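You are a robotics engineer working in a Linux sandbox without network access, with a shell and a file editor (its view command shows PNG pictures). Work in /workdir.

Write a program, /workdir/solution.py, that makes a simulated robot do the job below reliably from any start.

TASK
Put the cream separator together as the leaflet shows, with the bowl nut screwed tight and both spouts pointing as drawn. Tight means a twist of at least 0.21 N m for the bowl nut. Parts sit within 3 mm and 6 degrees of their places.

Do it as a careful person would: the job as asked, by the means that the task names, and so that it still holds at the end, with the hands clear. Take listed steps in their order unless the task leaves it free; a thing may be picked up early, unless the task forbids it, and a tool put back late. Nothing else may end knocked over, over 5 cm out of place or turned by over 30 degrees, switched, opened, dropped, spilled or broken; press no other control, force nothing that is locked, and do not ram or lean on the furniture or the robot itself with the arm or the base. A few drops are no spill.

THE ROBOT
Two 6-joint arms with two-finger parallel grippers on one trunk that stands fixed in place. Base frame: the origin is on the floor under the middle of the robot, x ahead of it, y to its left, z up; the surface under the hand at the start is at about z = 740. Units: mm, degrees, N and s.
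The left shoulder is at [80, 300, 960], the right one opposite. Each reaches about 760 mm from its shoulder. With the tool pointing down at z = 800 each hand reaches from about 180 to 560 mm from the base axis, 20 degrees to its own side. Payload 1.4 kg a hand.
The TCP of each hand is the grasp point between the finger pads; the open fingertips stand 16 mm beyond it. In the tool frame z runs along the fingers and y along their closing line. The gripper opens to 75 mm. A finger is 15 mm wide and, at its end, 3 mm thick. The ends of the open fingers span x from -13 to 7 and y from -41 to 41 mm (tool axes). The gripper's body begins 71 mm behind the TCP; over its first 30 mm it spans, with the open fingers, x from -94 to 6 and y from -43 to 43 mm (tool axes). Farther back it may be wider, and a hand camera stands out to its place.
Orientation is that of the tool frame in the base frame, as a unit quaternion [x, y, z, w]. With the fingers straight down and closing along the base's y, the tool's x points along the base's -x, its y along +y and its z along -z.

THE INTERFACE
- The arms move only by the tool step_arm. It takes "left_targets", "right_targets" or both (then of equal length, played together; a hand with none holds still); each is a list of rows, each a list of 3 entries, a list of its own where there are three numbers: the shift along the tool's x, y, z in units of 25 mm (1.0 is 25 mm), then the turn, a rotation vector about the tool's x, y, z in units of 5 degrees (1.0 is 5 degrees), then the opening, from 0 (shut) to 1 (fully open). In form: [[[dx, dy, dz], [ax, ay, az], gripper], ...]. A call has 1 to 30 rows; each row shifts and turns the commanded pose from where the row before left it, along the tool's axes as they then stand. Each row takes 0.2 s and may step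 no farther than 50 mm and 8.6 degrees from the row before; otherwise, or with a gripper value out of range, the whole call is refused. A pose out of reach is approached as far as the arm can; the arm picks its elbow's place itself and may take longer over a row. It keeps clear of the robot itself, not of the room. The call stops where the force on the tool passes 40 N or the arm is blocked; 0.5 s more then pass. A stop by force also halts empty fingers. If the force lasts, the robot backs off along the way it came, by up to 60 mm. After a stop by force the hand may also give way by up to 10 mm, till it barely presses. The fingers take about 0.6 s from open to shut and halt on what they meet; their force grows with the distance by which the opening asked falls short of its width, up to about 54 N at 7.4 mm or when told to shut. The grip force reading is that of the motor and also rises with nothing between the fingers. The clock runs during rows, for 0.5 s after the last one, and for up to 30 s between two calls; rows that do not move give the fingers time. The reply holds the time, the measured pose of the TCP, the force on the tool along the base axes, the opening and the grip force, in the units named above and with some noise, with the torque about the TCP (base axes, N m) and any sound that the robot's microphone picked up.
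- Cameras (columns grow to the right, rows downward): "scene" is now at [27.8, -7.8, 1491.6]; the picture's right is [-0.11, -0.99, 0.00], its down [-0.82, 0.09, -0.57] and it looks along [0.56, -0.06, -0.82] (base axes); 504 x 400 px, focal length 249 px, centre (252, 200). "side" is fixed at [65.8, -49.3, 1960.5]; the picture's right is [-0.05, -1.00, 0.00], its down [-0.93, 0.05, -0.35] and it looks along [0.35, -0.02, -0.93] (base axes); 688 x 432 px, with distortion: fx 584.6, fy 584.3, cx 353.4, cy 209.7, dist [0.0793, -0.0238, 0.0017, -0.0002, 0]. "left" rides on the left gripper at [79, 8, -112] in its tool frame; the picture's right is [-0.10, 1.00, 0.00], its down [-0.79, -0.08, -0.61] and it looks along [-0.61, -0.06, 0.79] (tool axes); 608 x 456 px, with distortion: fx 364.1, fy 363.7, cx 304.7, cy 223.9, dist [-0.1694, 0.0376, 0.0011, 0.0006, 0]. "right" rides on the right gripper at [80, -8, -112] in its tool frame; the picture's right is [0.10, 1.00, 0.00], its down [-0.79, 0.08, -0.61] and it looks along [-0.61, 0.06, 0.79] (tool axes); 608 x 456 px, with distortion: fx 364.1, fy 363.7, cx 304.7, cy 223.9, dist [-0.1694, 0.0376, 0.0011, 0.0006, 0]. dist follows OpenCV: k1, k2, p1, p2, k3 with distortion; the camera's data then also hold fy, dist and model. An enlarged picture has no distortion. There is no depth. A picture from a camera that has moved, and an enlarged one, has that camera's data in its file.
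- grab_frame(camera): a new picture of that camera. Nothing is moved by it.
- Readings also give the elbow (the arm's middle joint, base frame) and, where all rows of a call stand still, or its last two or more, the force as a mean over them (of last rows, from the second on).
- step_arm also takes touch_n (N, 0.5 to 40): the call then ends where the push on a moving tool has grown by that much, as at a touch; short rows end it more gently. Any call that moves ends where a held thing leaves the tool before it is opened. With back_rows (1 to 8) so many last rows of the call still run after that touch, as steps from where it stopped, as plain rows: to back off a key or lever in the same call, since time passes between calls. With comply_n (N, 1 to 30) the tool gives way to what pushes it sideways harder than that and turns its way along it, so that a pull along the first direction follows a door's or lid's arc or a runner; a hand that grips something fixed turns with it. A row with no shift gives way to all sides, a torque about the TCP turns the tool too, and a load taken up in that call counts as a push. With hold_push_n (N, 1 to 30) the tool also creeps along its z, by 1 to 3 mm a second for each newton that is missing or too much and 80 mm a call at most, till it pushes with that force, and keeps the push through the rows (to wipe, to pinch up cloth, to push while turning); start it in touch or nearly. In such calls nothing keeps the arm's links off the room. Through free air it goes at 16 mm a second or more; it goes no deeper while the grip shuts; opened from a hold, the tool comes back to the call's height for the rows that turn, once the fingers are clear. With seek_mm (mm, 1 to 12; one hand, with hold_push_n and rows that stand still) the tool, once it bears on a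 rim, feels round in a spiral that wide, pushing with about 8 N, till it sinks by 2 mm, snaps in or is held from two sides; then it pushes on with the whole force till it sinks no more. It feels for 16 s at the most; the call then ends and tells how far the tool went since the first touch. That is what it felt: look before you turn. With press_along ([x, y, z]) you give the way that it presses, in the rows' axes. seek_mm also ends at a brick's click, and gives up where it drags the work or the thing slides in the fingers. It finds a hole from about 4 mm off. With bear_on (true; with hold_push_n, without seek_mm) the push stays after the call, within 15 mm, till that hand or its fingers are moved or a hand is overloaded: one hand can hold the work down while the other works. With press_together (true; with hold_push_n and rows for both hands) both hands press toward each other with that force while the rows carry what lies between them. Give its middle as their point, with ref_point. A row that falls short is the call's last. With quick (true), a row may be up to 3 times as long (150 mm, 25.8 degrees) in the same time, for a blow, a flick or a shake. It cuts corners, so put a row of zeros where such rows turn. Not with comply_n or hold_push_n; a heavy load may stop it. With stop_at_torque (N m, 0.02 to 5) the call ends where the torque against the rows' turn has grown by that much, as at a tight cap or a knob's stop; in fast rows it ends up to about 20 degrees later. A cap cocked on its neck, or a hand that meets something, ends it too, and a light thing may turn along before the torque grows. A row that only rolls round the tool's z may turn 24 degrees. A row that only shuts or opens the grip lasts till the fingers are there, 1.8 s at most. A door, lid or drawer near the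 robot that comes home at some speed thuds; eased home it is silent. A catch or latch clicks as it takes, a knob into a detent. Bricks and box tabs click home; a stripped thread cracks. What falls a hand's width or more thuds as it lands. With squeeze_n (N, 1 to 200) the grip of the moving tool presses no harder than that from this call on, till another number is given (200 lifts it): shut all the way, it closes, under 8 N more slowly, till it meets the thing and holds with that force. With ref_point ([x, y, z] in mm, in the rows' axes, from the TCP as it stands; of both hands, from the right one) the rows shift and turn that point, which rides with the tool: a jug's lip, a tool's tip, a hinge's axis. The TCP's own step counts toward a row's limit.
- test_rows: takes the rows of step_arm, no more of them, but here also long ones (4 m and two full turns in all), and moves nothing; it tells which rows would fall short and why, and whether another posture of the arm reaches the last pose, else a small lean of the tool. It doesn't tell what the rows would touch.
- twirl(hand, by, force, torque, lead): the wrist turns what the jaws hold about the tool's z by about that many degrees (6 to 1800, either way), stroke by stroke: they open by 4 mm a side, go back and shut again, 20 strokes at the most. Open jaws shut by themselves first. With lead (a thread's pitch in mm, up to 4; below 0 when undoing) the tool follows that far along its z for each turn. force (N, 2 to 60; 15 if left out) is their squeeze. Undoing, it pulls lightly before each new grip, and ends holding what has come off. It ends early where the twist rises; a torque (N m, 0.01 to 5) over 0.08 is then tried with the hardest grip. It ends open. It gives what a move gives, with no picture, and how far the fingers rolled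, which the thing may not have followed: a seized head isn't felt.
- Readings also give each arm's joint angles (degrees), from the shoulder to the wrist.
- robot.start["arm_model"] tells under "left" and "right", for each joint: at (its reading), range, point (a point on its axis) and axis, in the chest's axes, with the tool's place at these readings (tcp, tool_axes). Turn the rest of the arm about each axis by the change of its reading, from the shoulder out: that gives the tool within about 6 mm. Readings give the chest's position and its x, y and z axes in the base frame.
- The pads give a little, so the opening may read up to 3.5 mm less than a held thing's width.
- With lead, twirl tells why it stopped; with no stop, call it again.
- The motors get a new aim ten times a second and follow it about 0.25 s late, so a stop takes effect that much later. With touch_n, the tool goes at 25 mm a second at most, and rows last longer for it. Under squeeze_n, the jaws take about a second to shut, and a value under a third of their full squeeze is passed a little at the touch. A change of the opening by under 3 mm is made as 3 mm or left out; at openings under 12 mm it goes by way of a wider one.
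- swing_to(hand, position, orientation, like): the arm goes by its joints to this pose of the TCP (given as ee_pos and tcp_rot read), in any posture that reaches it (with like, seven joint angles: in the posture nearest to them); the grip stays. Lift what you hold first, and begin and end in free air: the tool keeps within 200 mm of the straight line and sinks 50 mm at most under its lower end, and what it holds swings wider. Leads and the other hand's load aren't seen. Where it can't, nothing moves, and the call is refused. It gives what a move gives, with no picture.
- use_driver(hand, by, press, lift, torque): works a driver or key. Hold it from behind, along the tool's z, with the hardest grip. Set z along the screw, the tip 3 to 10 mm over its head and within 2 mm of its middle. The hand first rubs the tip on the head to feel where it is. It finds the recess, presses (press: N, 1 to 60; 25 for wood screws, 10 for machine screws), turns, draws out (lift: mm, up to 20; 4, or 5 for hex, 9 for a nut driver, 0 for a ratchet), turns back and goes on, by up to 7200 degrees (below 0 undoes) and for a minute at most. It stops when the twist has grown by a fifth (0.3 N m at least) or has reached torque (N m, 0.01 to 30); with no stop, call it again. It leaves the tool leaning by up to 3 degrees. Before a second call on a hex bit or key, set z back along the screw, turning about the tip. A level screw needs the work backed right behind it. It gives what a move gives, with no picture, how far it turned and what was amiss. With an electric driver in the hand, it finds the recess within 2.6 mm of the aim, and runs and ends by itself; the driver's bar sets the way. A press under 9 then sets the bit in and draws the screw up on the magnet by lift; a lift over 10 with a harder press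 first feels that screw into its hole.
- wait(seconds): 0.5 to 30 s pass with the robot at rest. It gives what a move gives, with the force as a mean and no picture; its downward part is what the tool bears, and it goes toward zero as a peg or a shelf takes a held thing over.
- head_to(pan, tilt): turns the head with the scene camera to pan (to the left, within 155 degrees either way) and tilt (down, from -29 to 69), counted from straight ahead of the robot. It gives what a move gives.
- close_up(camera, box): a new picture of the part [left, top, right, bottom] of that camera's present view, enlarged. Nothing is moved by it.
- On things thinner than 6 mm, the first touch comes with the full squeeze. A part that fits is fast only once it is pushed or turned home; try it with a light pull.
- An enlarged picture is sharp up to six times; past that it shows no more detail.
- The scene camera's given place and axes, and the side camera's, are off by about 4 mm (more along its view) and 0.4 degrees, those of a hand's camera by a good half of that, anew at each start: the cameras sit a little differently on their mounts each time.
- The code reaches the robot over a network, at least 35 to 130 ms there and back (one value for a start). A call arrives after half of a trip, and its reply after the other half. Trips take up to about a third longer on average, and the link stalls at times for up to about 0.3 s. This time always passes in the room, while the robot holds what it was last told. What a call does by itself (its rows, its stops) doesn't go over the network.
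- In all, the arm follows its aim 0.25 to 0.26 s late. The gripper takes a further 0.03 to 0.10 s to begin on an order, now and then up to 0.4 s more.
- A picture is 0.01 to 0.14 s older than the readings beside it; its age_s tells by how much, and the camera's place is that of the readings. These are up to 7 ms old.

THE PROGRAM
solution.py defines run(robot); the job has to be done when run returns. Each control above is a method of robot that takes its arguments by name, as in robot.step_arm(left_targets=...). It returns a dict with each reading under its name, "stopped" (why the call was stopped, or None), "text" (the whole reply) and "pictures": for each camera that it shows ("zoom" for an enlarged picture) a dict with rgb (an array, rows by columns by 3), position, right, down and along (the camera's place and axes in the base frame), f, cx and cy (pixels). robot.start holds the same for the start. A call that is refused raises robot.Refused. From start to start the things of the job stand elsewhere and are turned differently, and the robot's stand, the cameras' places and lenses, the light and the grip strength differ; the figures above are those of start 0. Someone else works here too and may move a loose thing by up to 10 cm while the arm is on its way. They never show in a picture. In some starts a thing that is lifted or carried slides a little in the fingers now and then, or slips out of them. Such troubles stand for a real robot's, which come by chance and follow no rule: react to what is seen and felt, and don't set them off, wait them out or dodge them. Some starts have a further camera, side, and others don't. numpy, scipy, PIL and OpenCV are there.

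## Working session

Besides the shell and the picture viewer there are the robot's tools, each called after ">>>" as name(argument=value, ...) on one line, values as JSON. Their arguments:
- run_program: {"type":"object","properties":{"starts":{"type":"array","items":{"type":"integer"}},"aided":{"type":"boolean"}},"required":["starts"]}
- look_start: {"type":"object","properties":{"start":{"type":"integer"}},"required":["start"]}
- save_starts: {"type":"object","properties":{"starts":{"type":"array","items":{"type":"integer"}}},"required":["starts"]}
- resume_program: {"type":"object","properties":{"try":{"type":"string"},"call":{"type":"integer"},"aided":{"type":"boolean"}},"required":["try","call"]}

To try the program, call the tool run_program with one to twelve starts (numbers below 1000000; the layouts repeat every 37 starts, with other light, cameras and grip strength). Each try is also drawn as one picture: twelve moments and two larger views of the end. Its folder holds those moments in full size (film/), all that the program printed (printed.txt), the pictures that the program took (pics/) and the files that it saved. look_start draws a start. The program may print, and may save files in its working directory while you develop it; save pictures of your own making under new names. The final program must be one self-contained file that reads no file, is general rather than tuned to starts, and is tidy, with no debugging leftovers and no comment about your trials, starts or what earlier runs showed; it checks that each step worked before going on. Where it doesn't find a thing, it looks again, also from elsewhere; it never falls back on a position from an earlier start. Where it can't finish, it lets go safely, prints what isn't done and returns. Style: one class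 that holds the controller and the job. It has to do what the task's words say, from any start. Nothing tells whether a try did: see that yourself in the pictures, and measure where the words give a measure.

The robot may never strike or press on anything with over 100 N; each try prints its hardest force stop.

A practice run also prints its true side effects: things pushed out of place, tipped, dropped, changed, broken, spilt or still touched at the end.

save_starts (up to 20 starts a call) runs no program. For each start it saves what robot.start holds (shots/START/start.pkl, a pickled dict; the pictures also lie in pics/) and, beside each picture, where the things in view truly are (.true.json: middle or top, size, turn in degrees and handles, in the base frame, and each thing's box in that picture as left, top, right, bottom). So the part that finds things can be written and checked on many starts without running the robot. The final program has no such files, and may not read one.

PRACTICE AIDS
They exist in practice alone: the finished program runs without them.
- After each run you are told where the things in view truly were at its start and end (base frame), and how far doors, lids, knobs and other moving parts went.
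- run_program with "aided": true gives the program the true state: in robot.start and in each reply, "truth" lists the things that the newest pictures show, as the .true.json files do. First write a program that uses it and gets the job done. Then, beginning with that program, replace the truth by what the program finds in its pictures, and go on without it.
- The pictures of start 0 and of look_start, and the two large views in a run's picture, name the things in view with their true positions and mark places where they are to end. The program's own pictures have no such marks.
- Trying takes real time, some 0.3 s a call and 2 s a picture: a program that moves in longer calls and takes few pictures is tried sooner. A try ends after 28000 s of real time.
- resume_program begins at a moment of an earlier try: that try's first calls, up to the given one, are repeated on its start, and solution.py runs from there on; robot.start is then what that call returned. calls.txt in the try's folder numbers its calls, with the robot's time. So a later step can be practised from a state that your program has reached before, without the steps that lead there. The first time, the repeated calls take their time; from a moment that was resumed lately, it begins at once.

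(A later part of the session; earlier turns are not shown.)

```bash
cd /workdir; cat src/e_see* src/f_find*
```

```text
Trouble = RuntimeError


class Assembler:
    """The controller of both arms and the job."""

    def __init__(self, robot):
        cv2.setNumThreads(1)
        self.robot = robot
        self.reply = robot.start
        self.lenses = dict(robot.start["pictures"])
        self.wood, self.cache = {}, Record(view=None)
        self.things, self.stack = [], []
        self.fixtures = [body("stand", np.eye(4))] + [body("shoulder", pose(SHOULDER[hand])) for hand in HANDS]
        self.base = None
        self.tried = []
        self.scene_error = unknown([0.4] * 3 + [4, 4, 8])
        self.arms = {}
        for hand in HANDS:
            angles = read_joints(self.reply, hand)
            self.arms[hand] = Record(
                angles=angles, command=angles.copy(), play=np.zeros(6), lash=np.zeros(6), opening=SPAN,
                zero=unknown([0.7, 0.7, 0.7, 3.5, 3.5, 3.5]), sag=unknown([0, 0.01, 0.01, 0.08, 0.2, 0.1]),
                root=unknown([0.6, 1.2, 0.1, 14, 10, 8]), mount=unknown([0.25] * 3 + [2, 2, 4]), slack=self.fresh_slack(),
                grip=[body(kind, np.eye(4), np.zeros(6), hand) for kind in ("finger+", "finger-", "palm")])

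    # -------------------------------------------------------------- frames
    # Each comes with its terms: the unknowns it depends on, and their world twists.

    @staticmethod
    def fresh_slack():
        """The part of the joints' errors that changes from one posture to the next."""
        return unknown([0.08, 0.05, 0.07, 0.12, 0.15, 0.08])

    def posture(self, hand):
        arm = self.arms[hand]
        return Record(angles=arm.angles + BACKLASH * arm.lash, load=gravity(chain(hand, arm.angles)),
                      slack=arm.slack, opening=self.reply[hand + "_opening"])

    def root(self, hand):
        return pose(SHOULDER[hand]) @ nudge(self.arms[hand].root.value) @ pose(-SHOULDER[hand])

    def tool_frame(self, hand, posture):
        arm = self.arms[hand]
        angles = posture.angles + arm.zero.value + (FLEX + arm.sag.value) * posture.load + posture.slack.value
        frames = self.root(hand) @ chain(hand, angles)
        twists = joint_twists(frames)
        return frames[-1], [(arm.zero, twists), (arm.sag, twists * posture.load), (posture.slack, twists),
                            (arm.root, local_twists(pose(SHOULDER[hand])))]

    def tool(self, hand):
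        return self.tool_frame(hand, self.posture(hand))[0]

    def mount(self, hand):
        return MOUNT[hand] @ nudge(self.arms[hand].mount.value)

    def camera_frame(self, view):
        """The camera's pose, the terms of its mount and those of the arm that carries it."""
        if view.camera == "scene":
            left, _, right = np.linalg.svd(np.c_[view.lens["right"], view.lens["down"], view.lens["along"]])
            camera = pose(view.lens["position"], left @ right) @ nudge(self.scene_error.value)
            return camera, [(self.scene_error, local_twists(camera))], []
        tool, terms = self.tool_frame(view.camera, view.posture)
        camera = tool @ self.mount(view.camera)
        return camera, [(self.arms[view.camera].mount, local_twists(camera))], terms

    def seen_from(self, view, camera, thing):
        """A thing's pose in the frame of a camera."""
        if thing.hand is None:
            return inv(camera) @ placed(thing)
        slide = {"finger+": 0.5, "finger-": -0.5}.get(thing.kind, 0) * view.posture.opening
        return inv(self.mount(thing.hand)) @ pose((0, slide, 0)) @ placed(thing)

    # -------------------------------------------------------------- looking

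    def view_of(self, camera, lens, near=False):
        posture = self.posture(camera) if camera in HANDS else None
        return Record(camera=camera, lens=lens, posture=posture, wood=self.wood.get(camera), near=near, marks=[])

    def filtered(self, view, *recipe):
        """A function of a view's picture; the latest results are kept."""
        if view is not self.cache.view or len(self.cache.fields) > 4:
            self.cache = Record(view=view, fields={})
        if recipe not in self.cache.fields:
            self.cache.fields[recipe] = recipe[0](view.lens["rgb"], *recipe[1:])
        return self.cache.fields[recipe]

    def wide_view(self, camera):
        """A whole picture; the table's wood in it is the reference for colours."""
        self.lenses[camera] = self.robot.grab_frame(camera=camera)["pictures"][camera]
        view = self.view_of(camera, self.lenses[camera])
        eye = self.camera_frame(view)[0]
        table = apply(inv(eye), grid(range(300, 700, 16), range(-500, 500, 16), [TABLE]))
        table = table[self.visible(view, eye, table)]
        if len(table) > 60 or view.wood is None:
            pixels = project(view.lens, table) if len(table) else grid(range(0, 400, 9), range(0, 150, 9))
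            view.wood = self.wood[camera] = tuple(np.median(sample(tones(view.lens["rgb"], 12), pixels[None])[0], axis=0))
        return view

    def close_view(self, camera, centre, radius):
        """An enlarged picture of a ball in space."""
        lens = self.lenses[camera]
        eye = self.camera_frame(self.view_of(camera, lens))[0]
        point = apply(inv(eye), centre)
        size = np.array(lens["rgb"].shape[1::-1])
        half = size * np.clip(radius * lens["f"] / max(point[2], 1) / size[1], 1 / 11, 0.48)
        middle = np.clip(project(lens, point), half, size - half)
        reply = self.robot.close_up(camera=camera, box=np.r_[middle - half, middle + half].round().astype(int).tolist())
        return self.view_of(camera, reply["pictures"]["zoom"], camera in HANDS)

    def table_view(self):
        """One sharp picture of the whole table, joined from enlarged pictures of the scene camera."""
        wide = self.wide_view("scene")
        lens, size = wide.lens, np.array(wide.lens["rgb"].shape[1::-1])
        corners = project(lens, apply(inv(self.camera_frame(wide)[0]), box((170, 800), (-680, 680), (TABLE, TABLE + 60))))
        low, high = np.maximum(corners.min(0), 0).astype(int), np.minimum(corners.max(0), size).astype(int)
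        gain = 900 / lens["f"]
        joined = dict(lens, f=900.0, fy=900.0, dist=None, cx=float((lens["cx"] - low[0]) * gain), cy=float((lens["cy"] - low[1]) * gain))
        joined["rgb"] = np.zeros((*((high - low) * gain).astype(int)[::-1], 3), np.uint8)
        counts = np.ceil((high - low) * gain / size).astype(int)
        tile = (high - low) / counts
        for index in grid(*map(range, counts)):
            edges = np.r_[np.maximum(low + index * tile - 3, 0), np.minimum(low + (index + 1) * tile + 3, size)]
            zoom = self.robot.close_up(camera="scene", box=edges.astype(int).tolist())["pictures"]["zoom"]
            scale = joined["f"] / zoom["f"]
            shift = [joined[c] - 0.5 - scale * (zoom[c] - 0.5) for c in ("cx", "cy")]
            cv2.warpAffine(zoom["rgb"], np.c_[scale * np.eye(2), shift], joined["rgb"].shape[1::-1], joined["rgb"],
                           cv2.INTER_LINEAR, cv2.BORDER_TRANSPARENT)
        return self.view_of("scene", joined)

    def visible(self, view, camera, points, thing=None, alone=False):
        """Which points, given in the camera's frame, can be seen; alone, only the thing itself hides any."""
        shown = in_picture(view.lens, points) | alone
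        blockers = self.things + (self.arms[view.camera].grip if view.camera in HANDS else [])
        blockers = [other for other in without(blockers, thing) if other.hand in (None, view.camera) and not alone]
        if thing is not None and not thing.kind.startswith("finger"):
            blockers.append(thing)
        for other in blockers[::-1]:
            back = inv(self.seen_from(view, camera, other))
            shown[shown] = ~hides(other.form, back[:3, 3], apply(back, points[shown]))
        return shown

    def edges_of(self, view, camera, thing, count, alone=False):
        """About so many points on a thing's edges, less the hidden ones."""
        relative = self.seen_from(view, camera, thing)
        middle = apply(relative, thing.form.middle)
        scale = view.lens["f"] / max(middle[2], 40)
        if not in_picture(view.lens, middle, -(thing.form.bound + 80 * alone) * scale):
            return None
        length = 2 * np.pi * np.delete(thing.form.profile[:, 0], thing.form.smooth).sum()
        points, tangents, normals = outline(thing.form, inv(relative)[:3, 3], max(length / count, 5 / scale))
        shown = self.visible(view, camera, apply(relative, points + 0.15 * normals), thing, alone)
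        return Record(thing=thing, points=points[shown], tangents=tangents[shown], scale=scale) if shown.sum() >= 8 else None

    # -------------------------------------------------------------- fitting

    def match(self, view, things, reach):
        """Note the picture's edges within a reach (mm) of the things' edges."""
        camera = self.camera_frame(view)[0]
        view.marks = [mark for mark in (self.edges_of(view, camera, thing, 450) for thing in things) if mark]
        for mark in view.marks:
            mark.pixels, mark.normals = across(view.lens, self.seen_from(view, camera, mark.thing), mark.points, mark.tangents)
            span = int(max(2, reach * mark.scale))
            mark.offsets, mark.strengths = find_edges(self.filtered(view, tones), mark.pixels, mark.normals, span)

    def refine(self, views, free, width):
        """One robust least-squares step of the free unknowns; edges count within about a width (mm)."""
        ends = np.cumsum([len(block.value) for block in free])
        columns = {id(block): np.arange(end - len(block.value), end) for block, end in zip(free, ends)}
        matrix = np.diag(np.concatenate([block.spread**-2.0 for block in free]))
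        pull = -matrix @ np.concatenate([block.value for block in free])
        for view in views:
            camera, mount_terms, arm_terms = self.camera_frame(view)
            for mark in view.marks:
                relative = self.seen_from(view, camera, mark.thing)
                points = apply(relative, mark.points)
                moved = ((project(view.lens, points + 0.01 * np.eye(4, 3)[:, None]) - mark.pixels) * mark.normals).sum(2)
                slope = (moved[:3] - moved[3]).T @ camera[:3, :3].T / 0.01
                misses, sigma = mark.offsets - moved[3, :, None], max(0.5, width * mark.scale)
                trust = mark.strengths / (mark.strengths + 0.12) / (1 + (misses / sigma) ** 2) ** 2
                miss = misses[np.arange(len(misses)), trust.argmax(1)]
                mark.hits = ((abs(misses) < max(1, 0.4 * mark.scale)) & (mark.strengths > 0)).any(1)
                weight = trust.max(1) / (0.5**2 + (0.1 * mark.scale) ** 2) * min(1, 40 / len(miss))
                terms = [(block, -twists) for block, twists in mount_terms + ([] if mark.thing.hand else arm_terms)]
                terms.append((mark.thing.change, local_twists(camera @ relative @ inv(mark.thing.offset))))
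                terms = [term for term in terms if id(term[0]) in columns]
                if terms:
                    index = np.concatenate([columns[id(block)] for block, _ in terms])
                    rows = np.c_[np.cross(apply(camera, points), slope), slope] @ np.hstack([twists for _, twists in terms])
                    growth = slope @ (camera[:3, :3] @ points.mean(0)) * EDGE_BIAS / mark.thing.form.bound
                    weighted = rows * weight[:, None]
                    weighted -= np.outer(weight * growth, growth @ weighted) / (1 + weight @ growth**2)
                    matrix[np.ix_(index, index)] += rows.T @ weighted
                    pull[index] += miss @ weighted
        change = np.linalg.solve(matrix, pull)
        for block in free:
            block.value = block.value + change[columns[id(block)]]

    def fit(self, views, things, free, reach=4.0, earlier=()):
        """Fit unknowns to the things' edges in the views. Returns the share of edge points that were met."""
        for span, widths in ((reach, reach * np.array([0.7, 0.5, 0.35, 0.25])), (2, (1, 0.7, 0.5, 0.4, 0.3, 0.3))):
            for view in views:
                self.match(view, [thing for thing in things if thing.hand in (None, view.camera)], span)
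            for width in widths:
                self.refine([*views, *earlier], free, width)
        return self.agreement(views, things)

    @staticmethod
    def agreement(views, things):
        hits = [mark.hits for view in views for mark in view.marks if any(mark.thing is thing for thing in things)]
        return np.concatenate(hits).sum() / (sum(map(len, hits)) + 4) if hits else 0.0

    def likeness(self, view, thing, shifts=np.zeros((1, 3)), step=1.0):
        """How well the picture shows a thing at each shift from its pose, for shifts a step apart."""
        camera, alone = self.camera_frame(view)[0], abs(shifts).max() > 30
        relative, mark = self.seen_from(view, camera, thing), self.edges_of(view, camera, thing, 200, alone)
        if mark is None:
            return np.zeros(len(shifts))
        shifts = np.float32(shifts @ camera[:3, :3])[:, None]
        score = np.ones(len(shifts))
        if thing.form.colour:
            skin = apply(relative, surface(thing.form, 90))
            skin = np.float32(skin[self.visible(view, camera, skin, thing, alone)])
            if len(skin) < 4:
                return np.zeros(len(shifts))
            field = self.filtered(view, colour_field, thing.form.colour, view.wood, view.near)
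            score = sample(field, project(view.lens, skin + shifts)).mean(1)
            score = np.sqrt(score) * (score > 0.2)
        likely = np.flatnonzero(score)
        nx, ny = across(view.lens, relative, mark.points, mark.tangents)[1].T
        wanted = np.float32(np.c_[nx * nx - ny * ny, 2 * nx * ny]).ravel() / (len(nx) + 4)
        points = np.float32(apply(relative, mark.points))
        for start in range(0, len(likely), 400):
            field, some = self.filtered(view, edge_field, max(1, round(0.55 * step * mark.scale))), likely[start:start + 400]
            score[some] *= sample(field, project(view.lens, points + shifts[some])).reshape(len(some), -1) @ wanted
        return score

    # -------------------------------------------------------------- finding

    def sightings(self, view, kind, cells, reach=60):
        """Upright things of a kind within a reach of the given spots, as (likeness, thing), the best first."""
        step = 2.5 + SHAPES[kind].radius / 40
        shifts = grid(steps(reach, step), steps(reach, step), [0])
        scores = np.concatenate([self.likeness(view, body(kind, pose(cell)), shifts, step) for cell in cells])
        spots = np.concatenate([cell + shifts for cell in cells])
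        for other in self.things:
            if other.kind in PARTS + ("base",) and not other.hand:
                scores[norm((spots - spot(other))[:, :2], axis=1) < other.form.radius + SHAPES[kind].radius - 8] = 0
        found = []
        while len(found) < PARTS.count(kind) + 3 and scores.max() > 0.06:
            thing = body(kind, pose(spots[scores.argmax()]), (0, 0, 8 * (kind in POINTED), 15, 15, 0))
            scores[norm(spots - spot(thing), axis=1) < 12] = 0
            if kind in POINTED:
                self.find_heading(view, thing)
            self.fit([view], [thing], [thing.change])
            found.append((self.likeness(view, thing)[0], thing))
        return sorted(found, key=lambda entry: -entry[0])

    def find_heading(self, view, thing):
        anchors = [pose(spot(thing), angle * UP) for angle in steps(POINTED[thing.kind], 2)]
        thing.anchor = max(anchors, key=lambda anchor: self.likeness(view, body(thing.kind, anchor), step=3)[0])

    def cells(self, kind):
        """Spots that cover the table around the base, at the height where a kind of part is kept."""
        return apply(placed(self.base), grid(range(-180, 301, 120), range(-480, 481, 120), [PERCH.get(kind, 0)]))

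    def missing(self):
        return [kind for kind in SEARCH_ORDER if sum(thing.kind == kind for thing in self.things) < PARTS.count(kind)]

    def find_parts(self, view):
        for kind in self.missing():
            for score, thing in self.sightings(view, kind, self.cells(kind)):
                if score > 0.27 and kind in self.missing() and all(norm(spot(other) - spot(thing)) > 20 for other in self.loose()):
                    self.things.append(thing)

    def loose(self):
        return [thing for thing in without(self.things, *self.stack) if thing.kind in PARTS and not thing.hand]

    def find_holders(self, view):
        """The rack under the discs and the rest under the ring."""
        spots = {kind: np.array([spot(thing) * (1, 1, 0) + TABLE * UP for thing in self.loose() if thing.kind == kind])
                 for kind in ("plug", "disc", "ring")}
        if len(spots["plug"]) and len(spots["disc"]):
            racks = [pose(spots["plug"][0], angle * UP) for angle in steps(90, 0.5)]
            rack = min(racks, key=lambda rack: norm(apply(rack, PEGS) - spots["disc"][:, None], axis=2).min(1).clip(0, 10).sum())
            self.things.append(body("rack", rack))
        for centre in spots["ring"]:
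            rest = body("rest", pose(centre), (0, 0, 8, 2, 2, 0))
            self.find_heading(view, rest)
            self.things.append(rest)

    def survey(self):
        """Find the base and the parts, and calibrate the cameras and arms on them."""
        for hand in HANDS:
            self.park(hand)
        for pan in (0, 15, -15):
            self.robot.head_to(pan=pan, tilt=58)
            view = self.table_view()
            found = self.sightings(view, "base", grid(range(300, 700, 120), range(-360, 361, 120), [TABLE]))
            if found and found[0][0] > 0.2:
                break
        else:
            raise Trouble("the base is not to be seen")
        self.base = found[0][1]
        self.things, self.stack = [self.base], [self.base]
        self.find_parts(view)
        self.calibrate(view)
        self.find_holders(view)

    # -------------------------------------------------------------- calibrating

    def lookouts(self, hand, targets, count):
        """Postures, as unlike as can be, from which the hand's camera sees the targets; the first sees the first one."""
        options = []
        for target, turn, roll, tilt, distance in product(targets, (0, -50, 50), (0, -35, 35), (20, 35, 5), (190, 140)):
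            tool = slanted(target, bearing(target - SHOULDER[hand]) + turn, tilt) @ pose(turn=roll * UP)
            tool = tool @ pose((0.4 * distance - 35, 0, -distance))
            angles = self.solve(hand, tool)
            if angles is not None and room(angles) > 2 and angles[2] < 55 and tool[2, 3] > TABLE + 150:
                options.append(angles)
        options = np.array(options)[self.clearance(hand, options, SPAN) >= 40]
        chosen = [options[0]]
        while len(chosen) < count:
            chosen.append(options[norm((options[:, None] - chosen) / (2, 1, 1, 1, 1, 2), axis=2).min(1).argmax()])
        return chosen[:1] + sorted(chosen[1:], key=lambda angles: -abs(angles[0] - PARK[hand][0]))

    def register(self, view, things, free, reach, earlier=()):
        """Bring a view roughly into line by seeking each thing up to a reach from where it should appear."""
        camera, step, marks = self.camera_frame(view)[0], min(3, reach / 9), []
        shifts = grid(steps(reach, step), steps(reach, step), [0]) @ camera[:3, :3].T
        for thing in things:
            if reach < 40 and self.edges_of(view, camera, thing, 40) is None:
                continue
            scores, anchor = self.likeness(view, thing, shifts, 1.3 * step), thing.anchor
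            if scores.max() > 0.1:
                axes = self.tool(thing.hand)[:3, :3] if thing.hand else np.eye(3)
                thing.anchor = pose(shifts[scores.argmax()] @ axes) @ anchor
                self.match(view, [thing], step)
                marks, thing.anchor = marks + view.marks, anchor
        view.marks = marks
        for width in np.geomspace(reach, 0.7 * step, 8):
            self.refine([view, *earlier], free, width)

    def calibrate(self, table_view):
        """Fit the errors of the joints and the cameras, together with the places of the things."""
        views, free = [table_view], [self.scene_error] + [thing.change for thing in self.things]
        self.fit(views, self.things, free, 2)
        for hand, arm in self.arms.items():
            own, errors = [], [arm.zero, arm.sag, arm.root, arm.mount]
            for angles in self.lookouts(hand, [spot(thing) + thing.form.height / 2 * UP for thing in self.things], 11):
                self.travel(hand, angles)
                view = self.wide_view(hand)
                errors.append(arm.slack)
                if not own:
                    self.register(view, [self.base], errors[:1], 100)
                self.register(view, self.things, errors, 36, own)
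                self.fit([view], self.things + arm.grip[:2], errors, 4, own)
                own.append(view)
            self.park(hand)
            views, free = views + own, free + errors
        for reach in (3, 1.5):
            self.fit(views, self.things + [part for arm in self.arms.values() for part in arm.grip[:2]], free, reach)
```

```bash
cd /workdir; cat src/g_move* src/h_plan*
```

```text
    # -------------------------------------------------------------- moving

    def solve(self, hand, tool):
        """The joint readings at which the tool truly has a pose; None beyond the arm's range."""
        arm = self.arms[hand]
        angles = inverse(hand, inv(self.root(hand)) @ tool)
        if angles is None:
            return None
        angles = angles - arm.zero.value - arm.slack.value
        angles = angles - (FLEX + arm.sag.value) * gravity(chain(hand, angles))
        return angles if room(angles) > -4 else None

    def clearance(self, hand, path, opening, load=None, ignore=()):
        """For each posture, the least gap between the hand with its load and all else, up to 40 mm."""
        frames = self.root(hand) @ np.array([chain(hand, angles + self.arms[hand].zero.value) for angles in path])
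        balls = hand_balls(hand, opening)
        if load is not None:
            skin = apply(placed(load), np.vstack([surface(load.form, 120), *load.form.blocks]))
            balls = np.r_[balls, np.c_[skin, np.zeros(len(skin))]]
        points = np.concatenate([np.array([apply(tool, balls[:, :3]) for tool in frames[:, -1]]), frames[:, 3:4, :3, 3]], 1)
        radii = np.tile(np.r_[balls[:, 3], 45], (len(path), 1))
        gaps = np.minimum(np.where(radii > 5, points[..., 2] - radii - TABLE, 40), 40)
        for thing in without(self.things + self.fixtures, *ignore):
            if not thing.hand:
                local = apply(inv(placed(thing)), points)
                near = norm(local - thing.form.middle, axis=2) < thing.form.bound + radii + gaps
                if near.any():
                    gaps[near] = np.minimum(gaps[near], distance(thing.form, local[near]) - radii[near])
        return gaps.min(1)

    def rows(self, hand, path):
        """The rows that lead the command through joint postures, none of them too long."""
        rows, last = [], forward(hand, self.arms[hand].command)
        for tool in (forward(hand, angles) for angles in path):
            count = int(max(norm((tool - last)[:3, 3]) / 48, norm(rotvec(inv(last) @ tool)) / 8.4)) + 1
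            for between in [blend(last, tool, (i + 1) / count) for i in range(count)]:
                step, last = inv(last) @ between, between
                rows.append([(step[:3, 3] / 25).tolist(), (rotvec(step) / 5).tolist(), self.arms[hand].opening / SPAN])
        return rows

    def send(self, hand, path, **options):
        """Command joint postures in turn. A stop on the way is a trouble."""
        arm = self.arms[hand]
        rows, before, start = self.rows(hand, path), arm.command, arm.angles
        for first in range(0, len(rows), 30):
            self.reply = self.robot.step_arm(**{hand + "_targets": rows[first:first + 30]}, **options)
            if self.reply["stopped"]:
                break
        arm.angles, arm.command = read_joints(self.reply, hand), np.array(path[-1])
        self.track_friction(arm, np.diff([before, *path], axis=0), arm.angles - start)
        if self.reply["stopped"]:
            arm.command, arm.play = arm.angles.copy(), np.zeros(6)
            if "left the tool" in self.reply["stopped"]:
                self.forget(self.held(hand))
            raise Trouble(self.reply["stopped"])

    @staticmethod
    def track_friction(arm, commanded, moved):
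        """Note how far the command leads each joint within its friction, and on which side its gears bear."""
        moves = []
        for step in commanded:
            play = np.clip(arm.play + step, -STICTION, STICTION)
            moves.append(step - play + arm.play)
            arm.play = play
        moves[0] = moves[0] + moved - sum(moves)
        for move in moves:
            arm.lash = np.clip(arm.lash + move / 0.2, -1, 1)
        arm.play = np.where(abs(moves[-1]) > 0.12, np.sign(moves[-1]) * STICTION, arm.play)

    def follow(self, hand, path, **options):
        """Move the joints by as much as a path does, taking up their friction where they reverse."""
        arm = self.arms[hand]
        origin, play, commands = arm.command - arm.play - path[0], arm.play, []
        for last, angles in zip(path, path[1:]):
            play = np.clip(play + 8 * STICTION * (angles - last), -STICTION, STICTION)
            commands.append(origin + angles + play)
        self.send(hand, commands, **options)

    def trace(self, hand, tools, **options):
        path = [self.solve(hand, tool) for tool in tools]
        if any(angles is None for angles in path):
            raise Trouble("a pose is out of reach")
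        self.follow(hand, path, **options)

    def line(self, hand, goal, step=8.0, **options):
        """Move the tool straight to a pose."""
        start = self.tool(hand)
        count = int(max(norm((goal - start)[:3, 3]) / step, norm(rotvec(goal @ inv(start))) / 5)) + 1
        self.trace(hand, [blend(start, goal, share) for share in np.linspace(0, 1, count + 1)], **options)

    def settle(self, hand, goal, point, tolerance=0.7, tries=10):
        """Edge a point of the tool up to its goal, each time with the few joints that help most."""
        arm, weights = self.arms[hand], np.array([1.5, 1.5, 1, 1, 1, 0.7])
        masks, spent = grid(*[(0, 1)] * 6), np.zeros(3)
        for _ in range(tries):
            tool = self.tool(hand)
            error = np.r_[rotvec(goal @ inv(tool)), apply(goal, point) - apply(tool, point)]
            if norm(error[3:5]) < tolerance and abs(error[5]) < 1.5 * tolerance and norm(error[:3]) < max(1, tolerance):
                return
            frames = chain(hand, arm.angles)
            slope = jacobian(frames, apply(frames[-1], point))
            slopes = slope * weights[:, None] * masks[:, None]
            moves = np.linalg.solve(slopes.mT @ slopes + 0.15 * np.eye(6), (slopes.mT @ (error * weights))[..., None])
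            costs = (((slopes @ moves)[..., 0] - error * weights) ** 2).sum(1)
            moves = moves[..., 0]
            move = 0.8 * moves[np.argmin(costs + (0.15 * moves**2 + 0.04 * masks + 0.08 * (moves * arm.play < 0)).sum(1))]
            self.send(hand, [arm.command + move + (move != 0) * (np.sign(move) * STICTION - arm.play)])
            spent += slope[3:] @ move - apply(self.tool(hand), point) + apply(tool, point)
            if norm(spent) > 16:
                raise Trouble("the hand is held back")

    def travel(self, hand, goal):
        """Go to a posture by the joints, rising as far as it takes to stay clear of everything."""
        if goal is None:
            raise Trouble("a pose is out of reach")
        arm, routes = self.arms[hand], []
        for stiffness, height in product((9, 0.5), (0, 880, 930, 980, 1030, 1080, 1130, 1180)):
            path = paced(hand, [arm.angles, *(lifted(hand, end, height, stiffness) for end in (arm.angles, goal)), goal])
            gaps = self.clearance(hand, path, max(arm.opening, self.reply[hand + "_opening"]), self.held(hand))
            routes.append((len(path) + ((40 - gaps) ** 3).sum() / 300, len(routes), path))
            if gaps.min() > 35:
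                break
        self.follow(hand, min(routes)[2])
        arm.slack = self.fresh_slack()
        if self.held(hand) is None:
            arm.command = arm.angles + np.clip(arm.command - arm.angles, -STICTION - 0.3, STICTION + 0.3)

    def park(self, hand):
        if abs(self.arms[hand].angles - PARK[hand]).max() > 6:
            self.travel(hand, PARK[hand])

    def held(self, hand):
        return next((thing for thing in self.things if thing.hand == hand), None)

    def forget(self, thing):
        self.things, self.stack = without(self.things, thing), without(self.stack, thing)

    def work_fingers(self, hand, opening, force=200):
        """Open or shut the fingers and wait until they stand still."""
        arm = self.arms[hand]
        arm.opening = float(opening)
        for _ in range(5):
            before = self.reply[hand + "_opening"]
            self.send(hand, [arm.command], squeeze_n=force)
            if min(abs(self.reply[hand + "_opening"] - np.array([before, opening]))) < 0.7:
                break
        return self.reply[hand + "_opening"]

    # -------------------------------------------------------------- planning

    def seat(self, kind, height=None):
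        """Where the foot of the next part of a kind belongs, or a point at another height on that axis."""
        below = sum(thing.kind == kind for thing in self.stack)
        return spot(self.base) + (height or HANDLING[kind].seat + 3 * below) * UP

    def effort(self, hand, tools):
        """How awkward the poses are for the arm, and its postures there."""
        path = []
        for tool in tools:
            path.append(self.solve(hand, tool))
            if path[-1] is None or room(path[-1]) < 0 or path[-1][2] > 60 or spare_reach(path[-1]) < 2:
                return np.inf, path
        return max((angles[5] / 70) ** 2 + 2 * np.exp(-room(angles) / 5) + 4 * np.exp(-spare_reach(angles) / 15) for angles in path), path

    def crowding(self, path, hand, thing, least):
        """How tight the hand's room is at these postures, with its fingers open round a part."""
        opening = HANDLING[thing.kind].opening
        gap = self.clearance(hand, path, opening, ignore=[thing]).min()
        if gap < least or thing.kind in POINTED and self.clearance(hand, path, opening).min() < least - 4:
            return np.inf
        return 5 * np.exp((least - gap) / 6)

    def grasps(self, thing, feet, fitting, cramped):
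        """The grasps that reach a part where it stands and at two further feet, with their costs so far."""
        kind, way = thing.kind, HANDLING[thing.kind]
        aimed = fitting and way.heading is not None
        turn = aimed and bearing(placed(self.base)[:, 0]) + way.heading - bearing(placed(thing)[:, 0])
        tilts = range(way.tilts[0] if fitting else -15, way.tilts[1] + 1, 5)
        for hand, tilt, side in product(HANDS, tilts, (1, -1) if way.wall else (0,)):
            takes, puts = [], []
            for heading in range(-180, 180, 5 if cramped else 10):
                high, low = (grasp(kind, foot, heading + turn, tilt, side) for foot in feet)
                twisted = [swung(low, feet[1], -TWISTS[kind])] if fitting and kind in TWISTS else []
                puts.append((heading, *self.effort(hand, [high, *twisted, *approach(kind, low)])))
                takes.append((heading, *self.effort(hand, approach(kind, grasp(kind, spot(thing), heading, tilt, side), cramped))))
            for take, put in product(*([entry for entry in entries if entry[1] < np.inf] for entries in (takes, puts))):
                amiss = aimed and abs(wrap(put[0] - take[0]))
                stale = sum((old.hand, old.side) == (hand, side) and abs(old.heading - take[0]) < 25 for old in self.tried)
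                yield Record(cost=take[1] + put[1] + ((tilt - 20) / 20) ** 2 + 5 * (amiss > 0) + amiss / 30 + 1.5 * stale,
                             hand=hand, tilt=tilt, side=side, heading=take[0], turn=turn + put[0] - take[0], paths=(take[2], put[2]))

    def best_grasp(self, thing, foot=None):
        """The best way to take a part to its seat, or else to a foot where it can be gripped anew."""
        way, fitting = HANDLING[thing.kind], foot is None
        feet = [self.seat(thing.kind, way.stops[0] + 10), self.seat(thing.kind) + way.drop * UP] if fitting else [foot + 40 * UP, foot]
        for cramped in (False, True):
            best, tight = Record(cost=np.inf), {}
            for option in sorted(self.grasps(thing, feet, fitting, cramped), key=lambda option: option.cost):
                if option.cost > best.cost - 0.5:
                    break
                for path, least in zip(option.paths, (1.5 if cramped else 3, -4 if fitting else 3)):
                    if id(path) not in tight:
                        tight[id(path)] = self.crowding(path, option.hand, thing, least)
                    option.cost += tight[id(path)]
                best = min(best, option, key=lambda option: option.cost)
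            if best.cost < np.inf:
                best.place = pose(feet[1], (bearing(placed(thing)[:, 0]) + best.turn) * UP)
                best.fitting, best.cramped = fitting, cramped
                return best
        return None

    def free_spots(self, thing):
        """Empty pegs for a disc and bare table for other parts, the handiest first."""
        if thing.kind in ("disc", "neck"):
            spots = [foot for rack in self.things if rack.kind == "rack" for foot in apply(placed(rack), PEGS + PERCH["disc"] * UP)]
            others, margin = self.loose(), 5
        else:
            spots = apply(placed(self.base), grid(range(-140, 141, 40), range(-400, 401, 40), [0]))
            others, margin = without(self.things, thing), 50
        spots = [foot for foot in spots if all(
            distance(other.form, apply(inv(placed(other)), [foot + 10 * UP])) > thing.form.radius + margin for other in others)]
        return sorted(spots, key=lambda foot: norm(abs(foot[:2]) - (440, 230)) + 0.3 * norm(foot - spot(thing)))

    def plan(self, thing):
        plan = self.best_grasp(thing)
        for foot in [] if plan else self.free_spots(thing)[:5]:
            known = thing.anchor
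            thing.anchor = pose(foot - spot(thing)) @ known
            onward, thing.anchor = self.best_grasp(thing), known
            plan = onward and self.best_grasp(thing, foot)
            if plan:
                break
        if not plan:
            raise Trouble("there is no way to grip it")
        return plan
```

```bash
cd /workdir; cat src/j_job*
```

```text
    # -------------------------------------------------------------- measuring near by

    def where(self, thing):
        return self.tool(thing.hand) @ placed(thing) if thing.hand else placed(thing)

    def near_view(self, hand, thing, margin):
        return self.close_view(hand, apply(self.where(thing), thing.form.middle), thing.form.bound + margin)

    def confirm(self, view, thing):
        if self.likeness(view, thing)[0] < 0.2:
            self.forget(thing)
            raise Trouble("it is not where it was expected")

    def on_axis(self, thing):
        foot = self.where(thing)[:3, 3] - spot(self.base)
        return norm(foot[:2]) < 12 and foot[2] > 95

    def measure_loose(self, hand, thing):
        view = self.near_view(hand, thing, 30)
        shifts = grid(steps(24, 2), steps(24, 2), [0])
        shift = shifts[self.likeness(view, thing, shifts, 2.5).argmax()]
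        set_down(thing, pose(shift) @ placed(thing), (0, 0, 3 * (thing.kind in POINTED), 3, 3, 0.5))
        self.fit([view], [thing], [thing.change, self.arms[hand].slack], 3)
        self.confirm(view, thing)
        if norm(shift) > 9:
            raise Trouble("it has been moved")

    def measure_held(self, thing):
        """Find a part between the fingers, where it may have slid down and swung."""
        view, axes = self.near_view(thing.hand, thing, 16), self.tool(thing.hand)[:3, :3]
        known, down = thing.anchor @ nudge(thing.change.value), unit(axes[2] * (-1, 0, -1))
        self.fit([view], [thing], [thing.change], 3)
        score, steady = self.likeness(view, thing)[0], (thing.anchor, thing.change)
        slides, finds = grid(np.arange(-9, min(thing.form.height, 24) - 2, 1.5), steps(6, 1.5)), []
        shifts, thing.change = slides @ [down, np.cross(down, (0, 1, 0))], unknown(thing.change.spread)
        for swing in steps(35, 5):
            thing.anchor = known @ pose(turn=(0, swing, 0))
            scores = self.likeness(view, thing, shifts @ axes.T, 1.5) - abs(slides) @ (0.002, 0.012)
            finds.append((scores.max(), swing, pose(shifts[scores.argmax()]) @ thing.anchor))
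        thing.anchor = max(finds)[2]
        self.fit([view], [thing], [thing.change], 3)
        if self.likeness(view, thing)[0] < 1.2 * score + 0.03:
            thing.anchor, thing.change = steady
        self.confirm(view, thing)

    def measure_stack(self, hand):
        """Correct the arm's reading of its pose by the sight of what is assembled."""
        top = max(spot(thing)[2] + thing.form.height for thing in self.stack)
        view = self.close_view(hand, np.r_[spot(self.base)[:2], top - 30], max(72, self.stack[-1].form.radius + 25))
        marks = [thing for thing in self.stack if thing.kind not in ("ring", "disc", "float") or thing is self.stack[-1]]
        self.register(view, marks, [self.arms[hand].slack], 8)
        self.fit([view], marks, [self.arms[hand].slack], 2)

    def measure_fitted(self, hand, thing):
        """Find a part along the stack's axis. Returns its offset from its seat."""
        self.measure_stack(hand)
        view, seat = self.near_view(hand, thing, 22), self.seat(thing.kind)
        turn, shifts, finds = bearing(placed(thing)[:, 0]) * UP, grid(steps(3, 1.5), steps(3, 1.5), range(-5, 5)), []
        for height in np.arange(-10 * (thing.kind == "nut"), TABLE + HANDLING[thing.kind].stops[0] - seat[2], 10):
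            set_down(thing, pose(seat + height * UP, turn))
            scores = self.likeness(view, thing, shifts, 1.5)
            finds.append((scores.max(), height, shifts[scores.argmax()]))
        _, height, shift = max(finds)
        set_down(thing, pose(seat + (height + shift[2]) * UP), (2, 2, 4 * (thing.kind in POINTED), 0.8, 0.8, 3))
        thing.change.value[3:5], thing.offset = shift[:2], pose(turn=turn)
        self.fit([view], [thing], [thing.change], 3)
        self.confirm(view, thing)
        return spot(thing) - seat

    # -------------------------------------------------------------- handling

    def started(self, thing):
        """Whether the nut is on its thread or the plug in its socket, where they are not to be pulled."""
        place = self.where(thing)
        return thing.kind in ("nut", "plug") and lean(place) < 8 and place[2, 3] < self.seat(thing.kind)[2] + STARTED[thing.kind] and self.on_axis(thing)

    def grip(self, thing, plan):
        hand, way = plan.hand, HANDLING[thing.kind]

        def poses():
            return approach(thing.kind, grasp(thing.kind, spot(thing), plan.heading, plan.tilt, plan.side), plan.cramped)

        self.park(OTHER[hand])
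        self.arms[hand].opening = way.opening
        self.travel(hand, self.solve(hand, poses()[0]))
        (self.measure_fitted if self.on_axis(thing) else self.measure_loose)(hand, thing)
        self.tried.append(plan)
        for goal, step, tolerance in zip(poses()[1:], (10, 6), (1.3, 0.8)):
            self.line(hand, goal, step)
            self.settle(hand, goal, way.point, tolerance, 6)
        if not max(0.4, way.width - 5) < self.work_fingers(hand, 0, way.force) < way.width + 4:
            raise Trouble("the fingers missed it")
        relative = inv(self.tool(hand)) @ placed(thing)
        relative[1, 3] -= apply(relative, way.height * UP)[1] + plan.side * way.wall
        thing.anchor, thing.offset = pose(way.point), inv(pose(way.point)) @ relative
        thing.change, thing.hand = unknown((1.5, 4, 1.5, 2, 1, 2)), hand
        if not self.started(thing):
            self.line(hand, raised(self.tool(hand), 28), 5)
            self.measure_held(thing)

    def carry(self, thing, place, step=8.0):
        """Move a held part straight to a pose."""
        start = self.where(thing)
        count = int(max(norm((place - start)[:3, 3]) / step, norm(rotvec(place @ inv(start))) / 5)) + 1
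        self.trace(thing.hand, [blend(start, place, share) @ inv(placed(thing)) for share in np.linspace(0, 1, count + 1)])

    def align(self, thing, place):
        """Bring a held part to a pose over the stack, looking again until it is there."""
        for _ in range(3):
            self.measure_held(thing)
            self.measure_stack(thing.hand)
            error = place @ inv(self.where(thing)), (place - self.where(thing))[:3, 3]
            if norm(error[1]) > 4:
                self.carry(thing, place, 5)
            self.settle(thing.hand, place @ inv(placed(thing)), apply(placed(thing), 5 * UP))
            if lean(error[0]) < 4 and norm(error[1][:2]) < 8:
                return

    def lower(self, thing, place):
        """Lower a held part until it is home, turning or circling it gently where it hangs."""
        arm, slack = self.arms[thing.hand], 1.5 + 0.5 * HANDLING[thing.kind].drop
        unloaded = arm.command - arm.angles - arm.play
        self.carry(thing, raised(place, -1.5), 4)
        for turn in range(9 if thing.kind == "bottom" else 5):
            start = self.where(thing)
            if (start - place)[2, 3] < slack:
                break
            if thing.kind == "bottom" and turn and (start - place)[2, 3] > 4.5:
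                way = [swung(raised(start, -0.3 * k), start[:3, 3], -4 * k) for k in (1, 2)]
            else:
                radius = min(turn, 4) * (1.2 if thing.form.radius > 50 else 0.6)
                middle = (place - start)[:3, 3] * (0.6, 0.6, 0) - 3 * UP
                way = [pose(middle + rot(60 * k * UP)[0] * radius * (k < 7)) @ start for k in range(0 if turn else 7, 8)]
            self.trace(thing.hand, [part @ inv(placed(thing)) for part in [start] + way])
        gap = (self.where(thing) - place)[2, 3]
        self.send(thing.hand, [arm.angles + unloaded + 0.5 * arm.play])
        return gap < slack + 1

    def press_home(self, thing, force):
        """Push a held part straight down, commanding each soft joint as far ahead as its share of the load takes."""
        hand, arm = thing.hand, self.arms[thing.hand]
        self.work_fingers(hand, 0)
        frames = self.root(hand) @ chain(hand, arm.angles + arm.zero.value)
        slope = jacobian(frames, apply(frames[-1], spot(thing)))
        home = arm.command + np.linalg.solve(slope, (0, 0, 0, 0, 0, -3))
        ahead = -force * np.degrees(slope[5]) / 1000 / STIFFNESS
        for share in (0.3, 0.55, 0.8, 1, 0.5, 0):
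            self.send(hand, np.linspace(arm.command, home + share * ahead, 6)[1:])

    def let_go(self, thing):
        """Open the fingers and draw the hand back to where it sees the part."""
        hand = thing.hand
        set_down(thing, self.where(thing))
        self.work_fingers(hand, 14 if thing.kind == "ring" else HANDLING[thing.kind].opening)
        self.withdraw(hand, thing.kind)

    def withdraw(self, hand, kind):
        for goal in approach(kind, self.tool(hand))[1::-1]:
            if self.solve(hand, goal) is not None:
                self.line(hand, goal, 9)

    def put(self, thing, plan):
        """Take a held part to its seat, or to the spot where it is to be gripped anew."""
        hand = thing.hand
        stops = [TABLE + stop - plan.place[2, 3] for stop in HANDLING[thing.kind].stops] if plan.fitting else [28]
        stops = [raised(plan.place, height) for height in stops]
        if self.on_axis(thing) and plan.fitting:
            stops = stops[-1:] if self.where(thing)[2, 3] < stops[0][2, 3] - 10 else stops
            self.carry(thing, stops[0])
        else:
            self.travel(hand, self.solve(hand, raised(stops[0], 10) @ inv(placed(thing))))
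        if not plan.fitting:
            self.settle(hand, stops[0] @ inv(placed(thing)), spot(thing))
            self.lower(thing, plan.place)
            return
        self.align(thing, stops[0])
        for attempt in range(3):
            if attempt or len(stops) > 1:
                self.carry(thing, stops[-1], 6)
                self.align(thing, stops[-1])
            if self.lower(thing, raised(plan.place, PLUG_TRAVEL * (thing.kind == "plug"))):
                break

    def finish(self, thing, plan):
        """Leave a part where it was lowered, and check it there."""
        hand = thing.hand
        if plan.fitting and thing.kind == "nut":
            self.sweep(hand, self.sweep_range(hand, plan.tilt)[-2], PITCH / 360)
        if plan.fitting and thing.kind == "plug":
            self.press_home(thing, min(22 + 4 * len(self.tried), 34))
        self.let_go(thing)
        if not plan.fitting:
            set_down(thing, plan.place)
        elif thing.kind == "nut":
            self.measure_fitted(hand, thing)
        else:
            self.accept(hand, thing)

    def accept(self, hand, thing):
        """Count a part as fitted if it is seen in its place."""
        offset, heading = self.measure_fitted(hand, thing), HANDLING[thing.kind].heading
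        turn = bearing(placed(thing)[:, 0])
        aimed = heading is None or abs(wrap(turn - heading - bearing(placed(self.base)[:, 0]))) < 3.5
        if aimed and norm(offset[:2]) < 2.5 and abs(offset[2]) < (2 if thing.kind == "plug" else 3) and lean(placed(thing)) < 4:
            set_down(thing, pose(self.seat(thing.kind), turn * UP))
            self.stack.append(thing)

    # -------------------------------------------------------------- the nut

    def sweep_range(self, hand, tilt):
        """The headings, first to last, through which a hand can turn the nut without a break."""
        def feasible(heading):
            tools = [grasp("nut", self.seat("nut", height), heading, tilt, 0) for height in (172, 190)]
            return self.effort(hand, tools)[0] < np.inf

        middle, runs = bearing(spot(self.base) - SHOULDER[hand]), [[]]
        for heading in middle - steps(100, 5):
            runs = runs[:-1] + [runs[-1] + [heading]] if feasible(heading) else runs + [[]]
        return max(runs, key=len)

    def sweep(self, hand, end, sink=0.0):
        """Swing the hand about the stack's axis to a heading, sinking by so much for each degree."""
        start = self.tool(hand)
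        angle = wrap(end - self.arms[hand].angles[0]) - wrap(bearing(start[:, 1]) - 90 - self.arms[hand].angles[0])
        turns = np.linspace(0, angle, int(abs(angle) / 7) + 2)
        self.trace(hand, [raised(swung(start, spot(self.base), turn), -sink * abs(turn)) for turn in turns])
        return self.reply[hand + "_ft_torque"][2]

    def screw_down(self, nut):
        """Run the nut down its thread stroke by stroke, and tighten it."""
        way = HANDLING["nut"]
        hand, tilt = max(product(HANDS, range(10, 46, 5)), key=lambda pair: len(self.sweep_range(*pair)) - pair[1] / 6)
        headings, twist = self.sweep_range(hand, tilt)[1:-1], 0
        poses = approach("nut", grasp("nut", spot(nut), np.mean(headings), tilt, 0))
        self.park(OTHER[hand])
        self.arms[hand].opening = way.opening
        self.travel(hand, self.solve(hand, poses[0]))
        self.measure_stack(hand)
        for goal in poses[1:]:
            self.line(hand, goal)
        for _ in range(40):
            self.sweep(hand, headings[0])
            depth = -self.measure_fitted(hand, nut)[2]
            self.settle(hand, grasp("nut", self.seat("nut") - depth * UP, headings[0], tilt, 0), way.point, 1.1, 5)
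            if depth < NUT_TRAVEL - 1.6 and twist < 0.16:
                self.work_fingers(hand, 0, way.force)
                twist, tight = self.sweep(hand, headings[-1], PITCH / 360), False
            else:
                twist, tight = 0, self.tighten(hand, headings)
            self.work_fingers(hand, way.opening)
            if tight:
                self.sweep(hand, np.mean(headings))
                self.withdraw(hand, "nut")
                if depth < NUT_TRAVEL - 3:
                    raise Trouble("it binds above its seat")
                self.stack.append(nut)
                return
        raise Trouble("it does not come tight")

    def tighten(self, hand, headings):
        """Turn the nut in small steps with the firmest grip. Returns whether it came to resist enough."""
        arm = self.arms[hand]
        self.work_fingers(hand, 0)
        unloaded, twists = arm.command - arm.angles, [0]
        for heading in headings[1:]:
            twists.append(self.sweep(hand, heading, PITCH / 360))
            if min(twists[-2:]) >= TIGHT:
                break
        self.send(hand, [arm.angles + unloaded])
        return min(twists[-2:]) >= TIGHT

    # -------------------------------------------------------------- the job

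    def search(self, kind):
        """Look for a part all over the table, first with the head, then with the hands."""
        for hand in HANDS:
            self.park(hand)
        self.find_parts(self.table_view())
        for hand in HANDS[::-1]:
            for angles in self.lookouts(hand, self.cells(kind), 8) if kind in self.missing() else ():
                if kind in self.missing():
                    self.travel(hand, angles)
                    self.find_parts(self.wide_view(hand))
            self.park(hand)

    def recover(self, kind):
        """After a trouble, bring the hands into free air."""
        for hand, arm in self.arms.items():
            if abs(arm.angles - PARK[hand]).max() > 6:
                if not self.held(hand):
                    self.work_fingers(hand, HANDLING[kind].opening)
                self.follow(hand, paced(hand, [arm.angles, lifted(hand, arm.angles, forward(hand, arm.angles)[2, 3] + 20, 3)]))

    def install(self, kind):
        """Fit the next part of a kind, trying anew after each trouble."""
        count, self.tried, trouble, plan = len(self.stack), [], None, None
        for _ in range(8):
            try:
                if trouble:
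                    trouble = None
                    self.recover(kind)
                thing = plan and self.held(plan.hand)
                if not thing:
                    if kind in self.missing():
                        self.search(kind)
                    found = [thing for thing in self.loose() if thing.kind == kind]
                    if not found:
                        raise Trouble("it is not to be found")
                    thing = max(found, key=lambda thing: (self.on_axis(thing), spot(thing)[0]))
                    if kind == "nut" and self.started(thing):
                        self.screw_down(thing)
                        return
                    plan = self.plan(thing)
                    self.grip(thing, plan)
                if not self.started(thing):
                    self.put(thing, plan)
                self.finish(thing, plan)
            except (Trouble, self.robot.Refused) as error:
                trouble = error
            if len(self.stack) > count:
                return
        raise Trouble(f"{kind}: {trouble or 'it does not sit in its place'}")

    def assemble(self):
        self.survey()
        for kind in PARTS:
            self.install(kind)
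        for hand in HANDS:
            self.park(hand)
```

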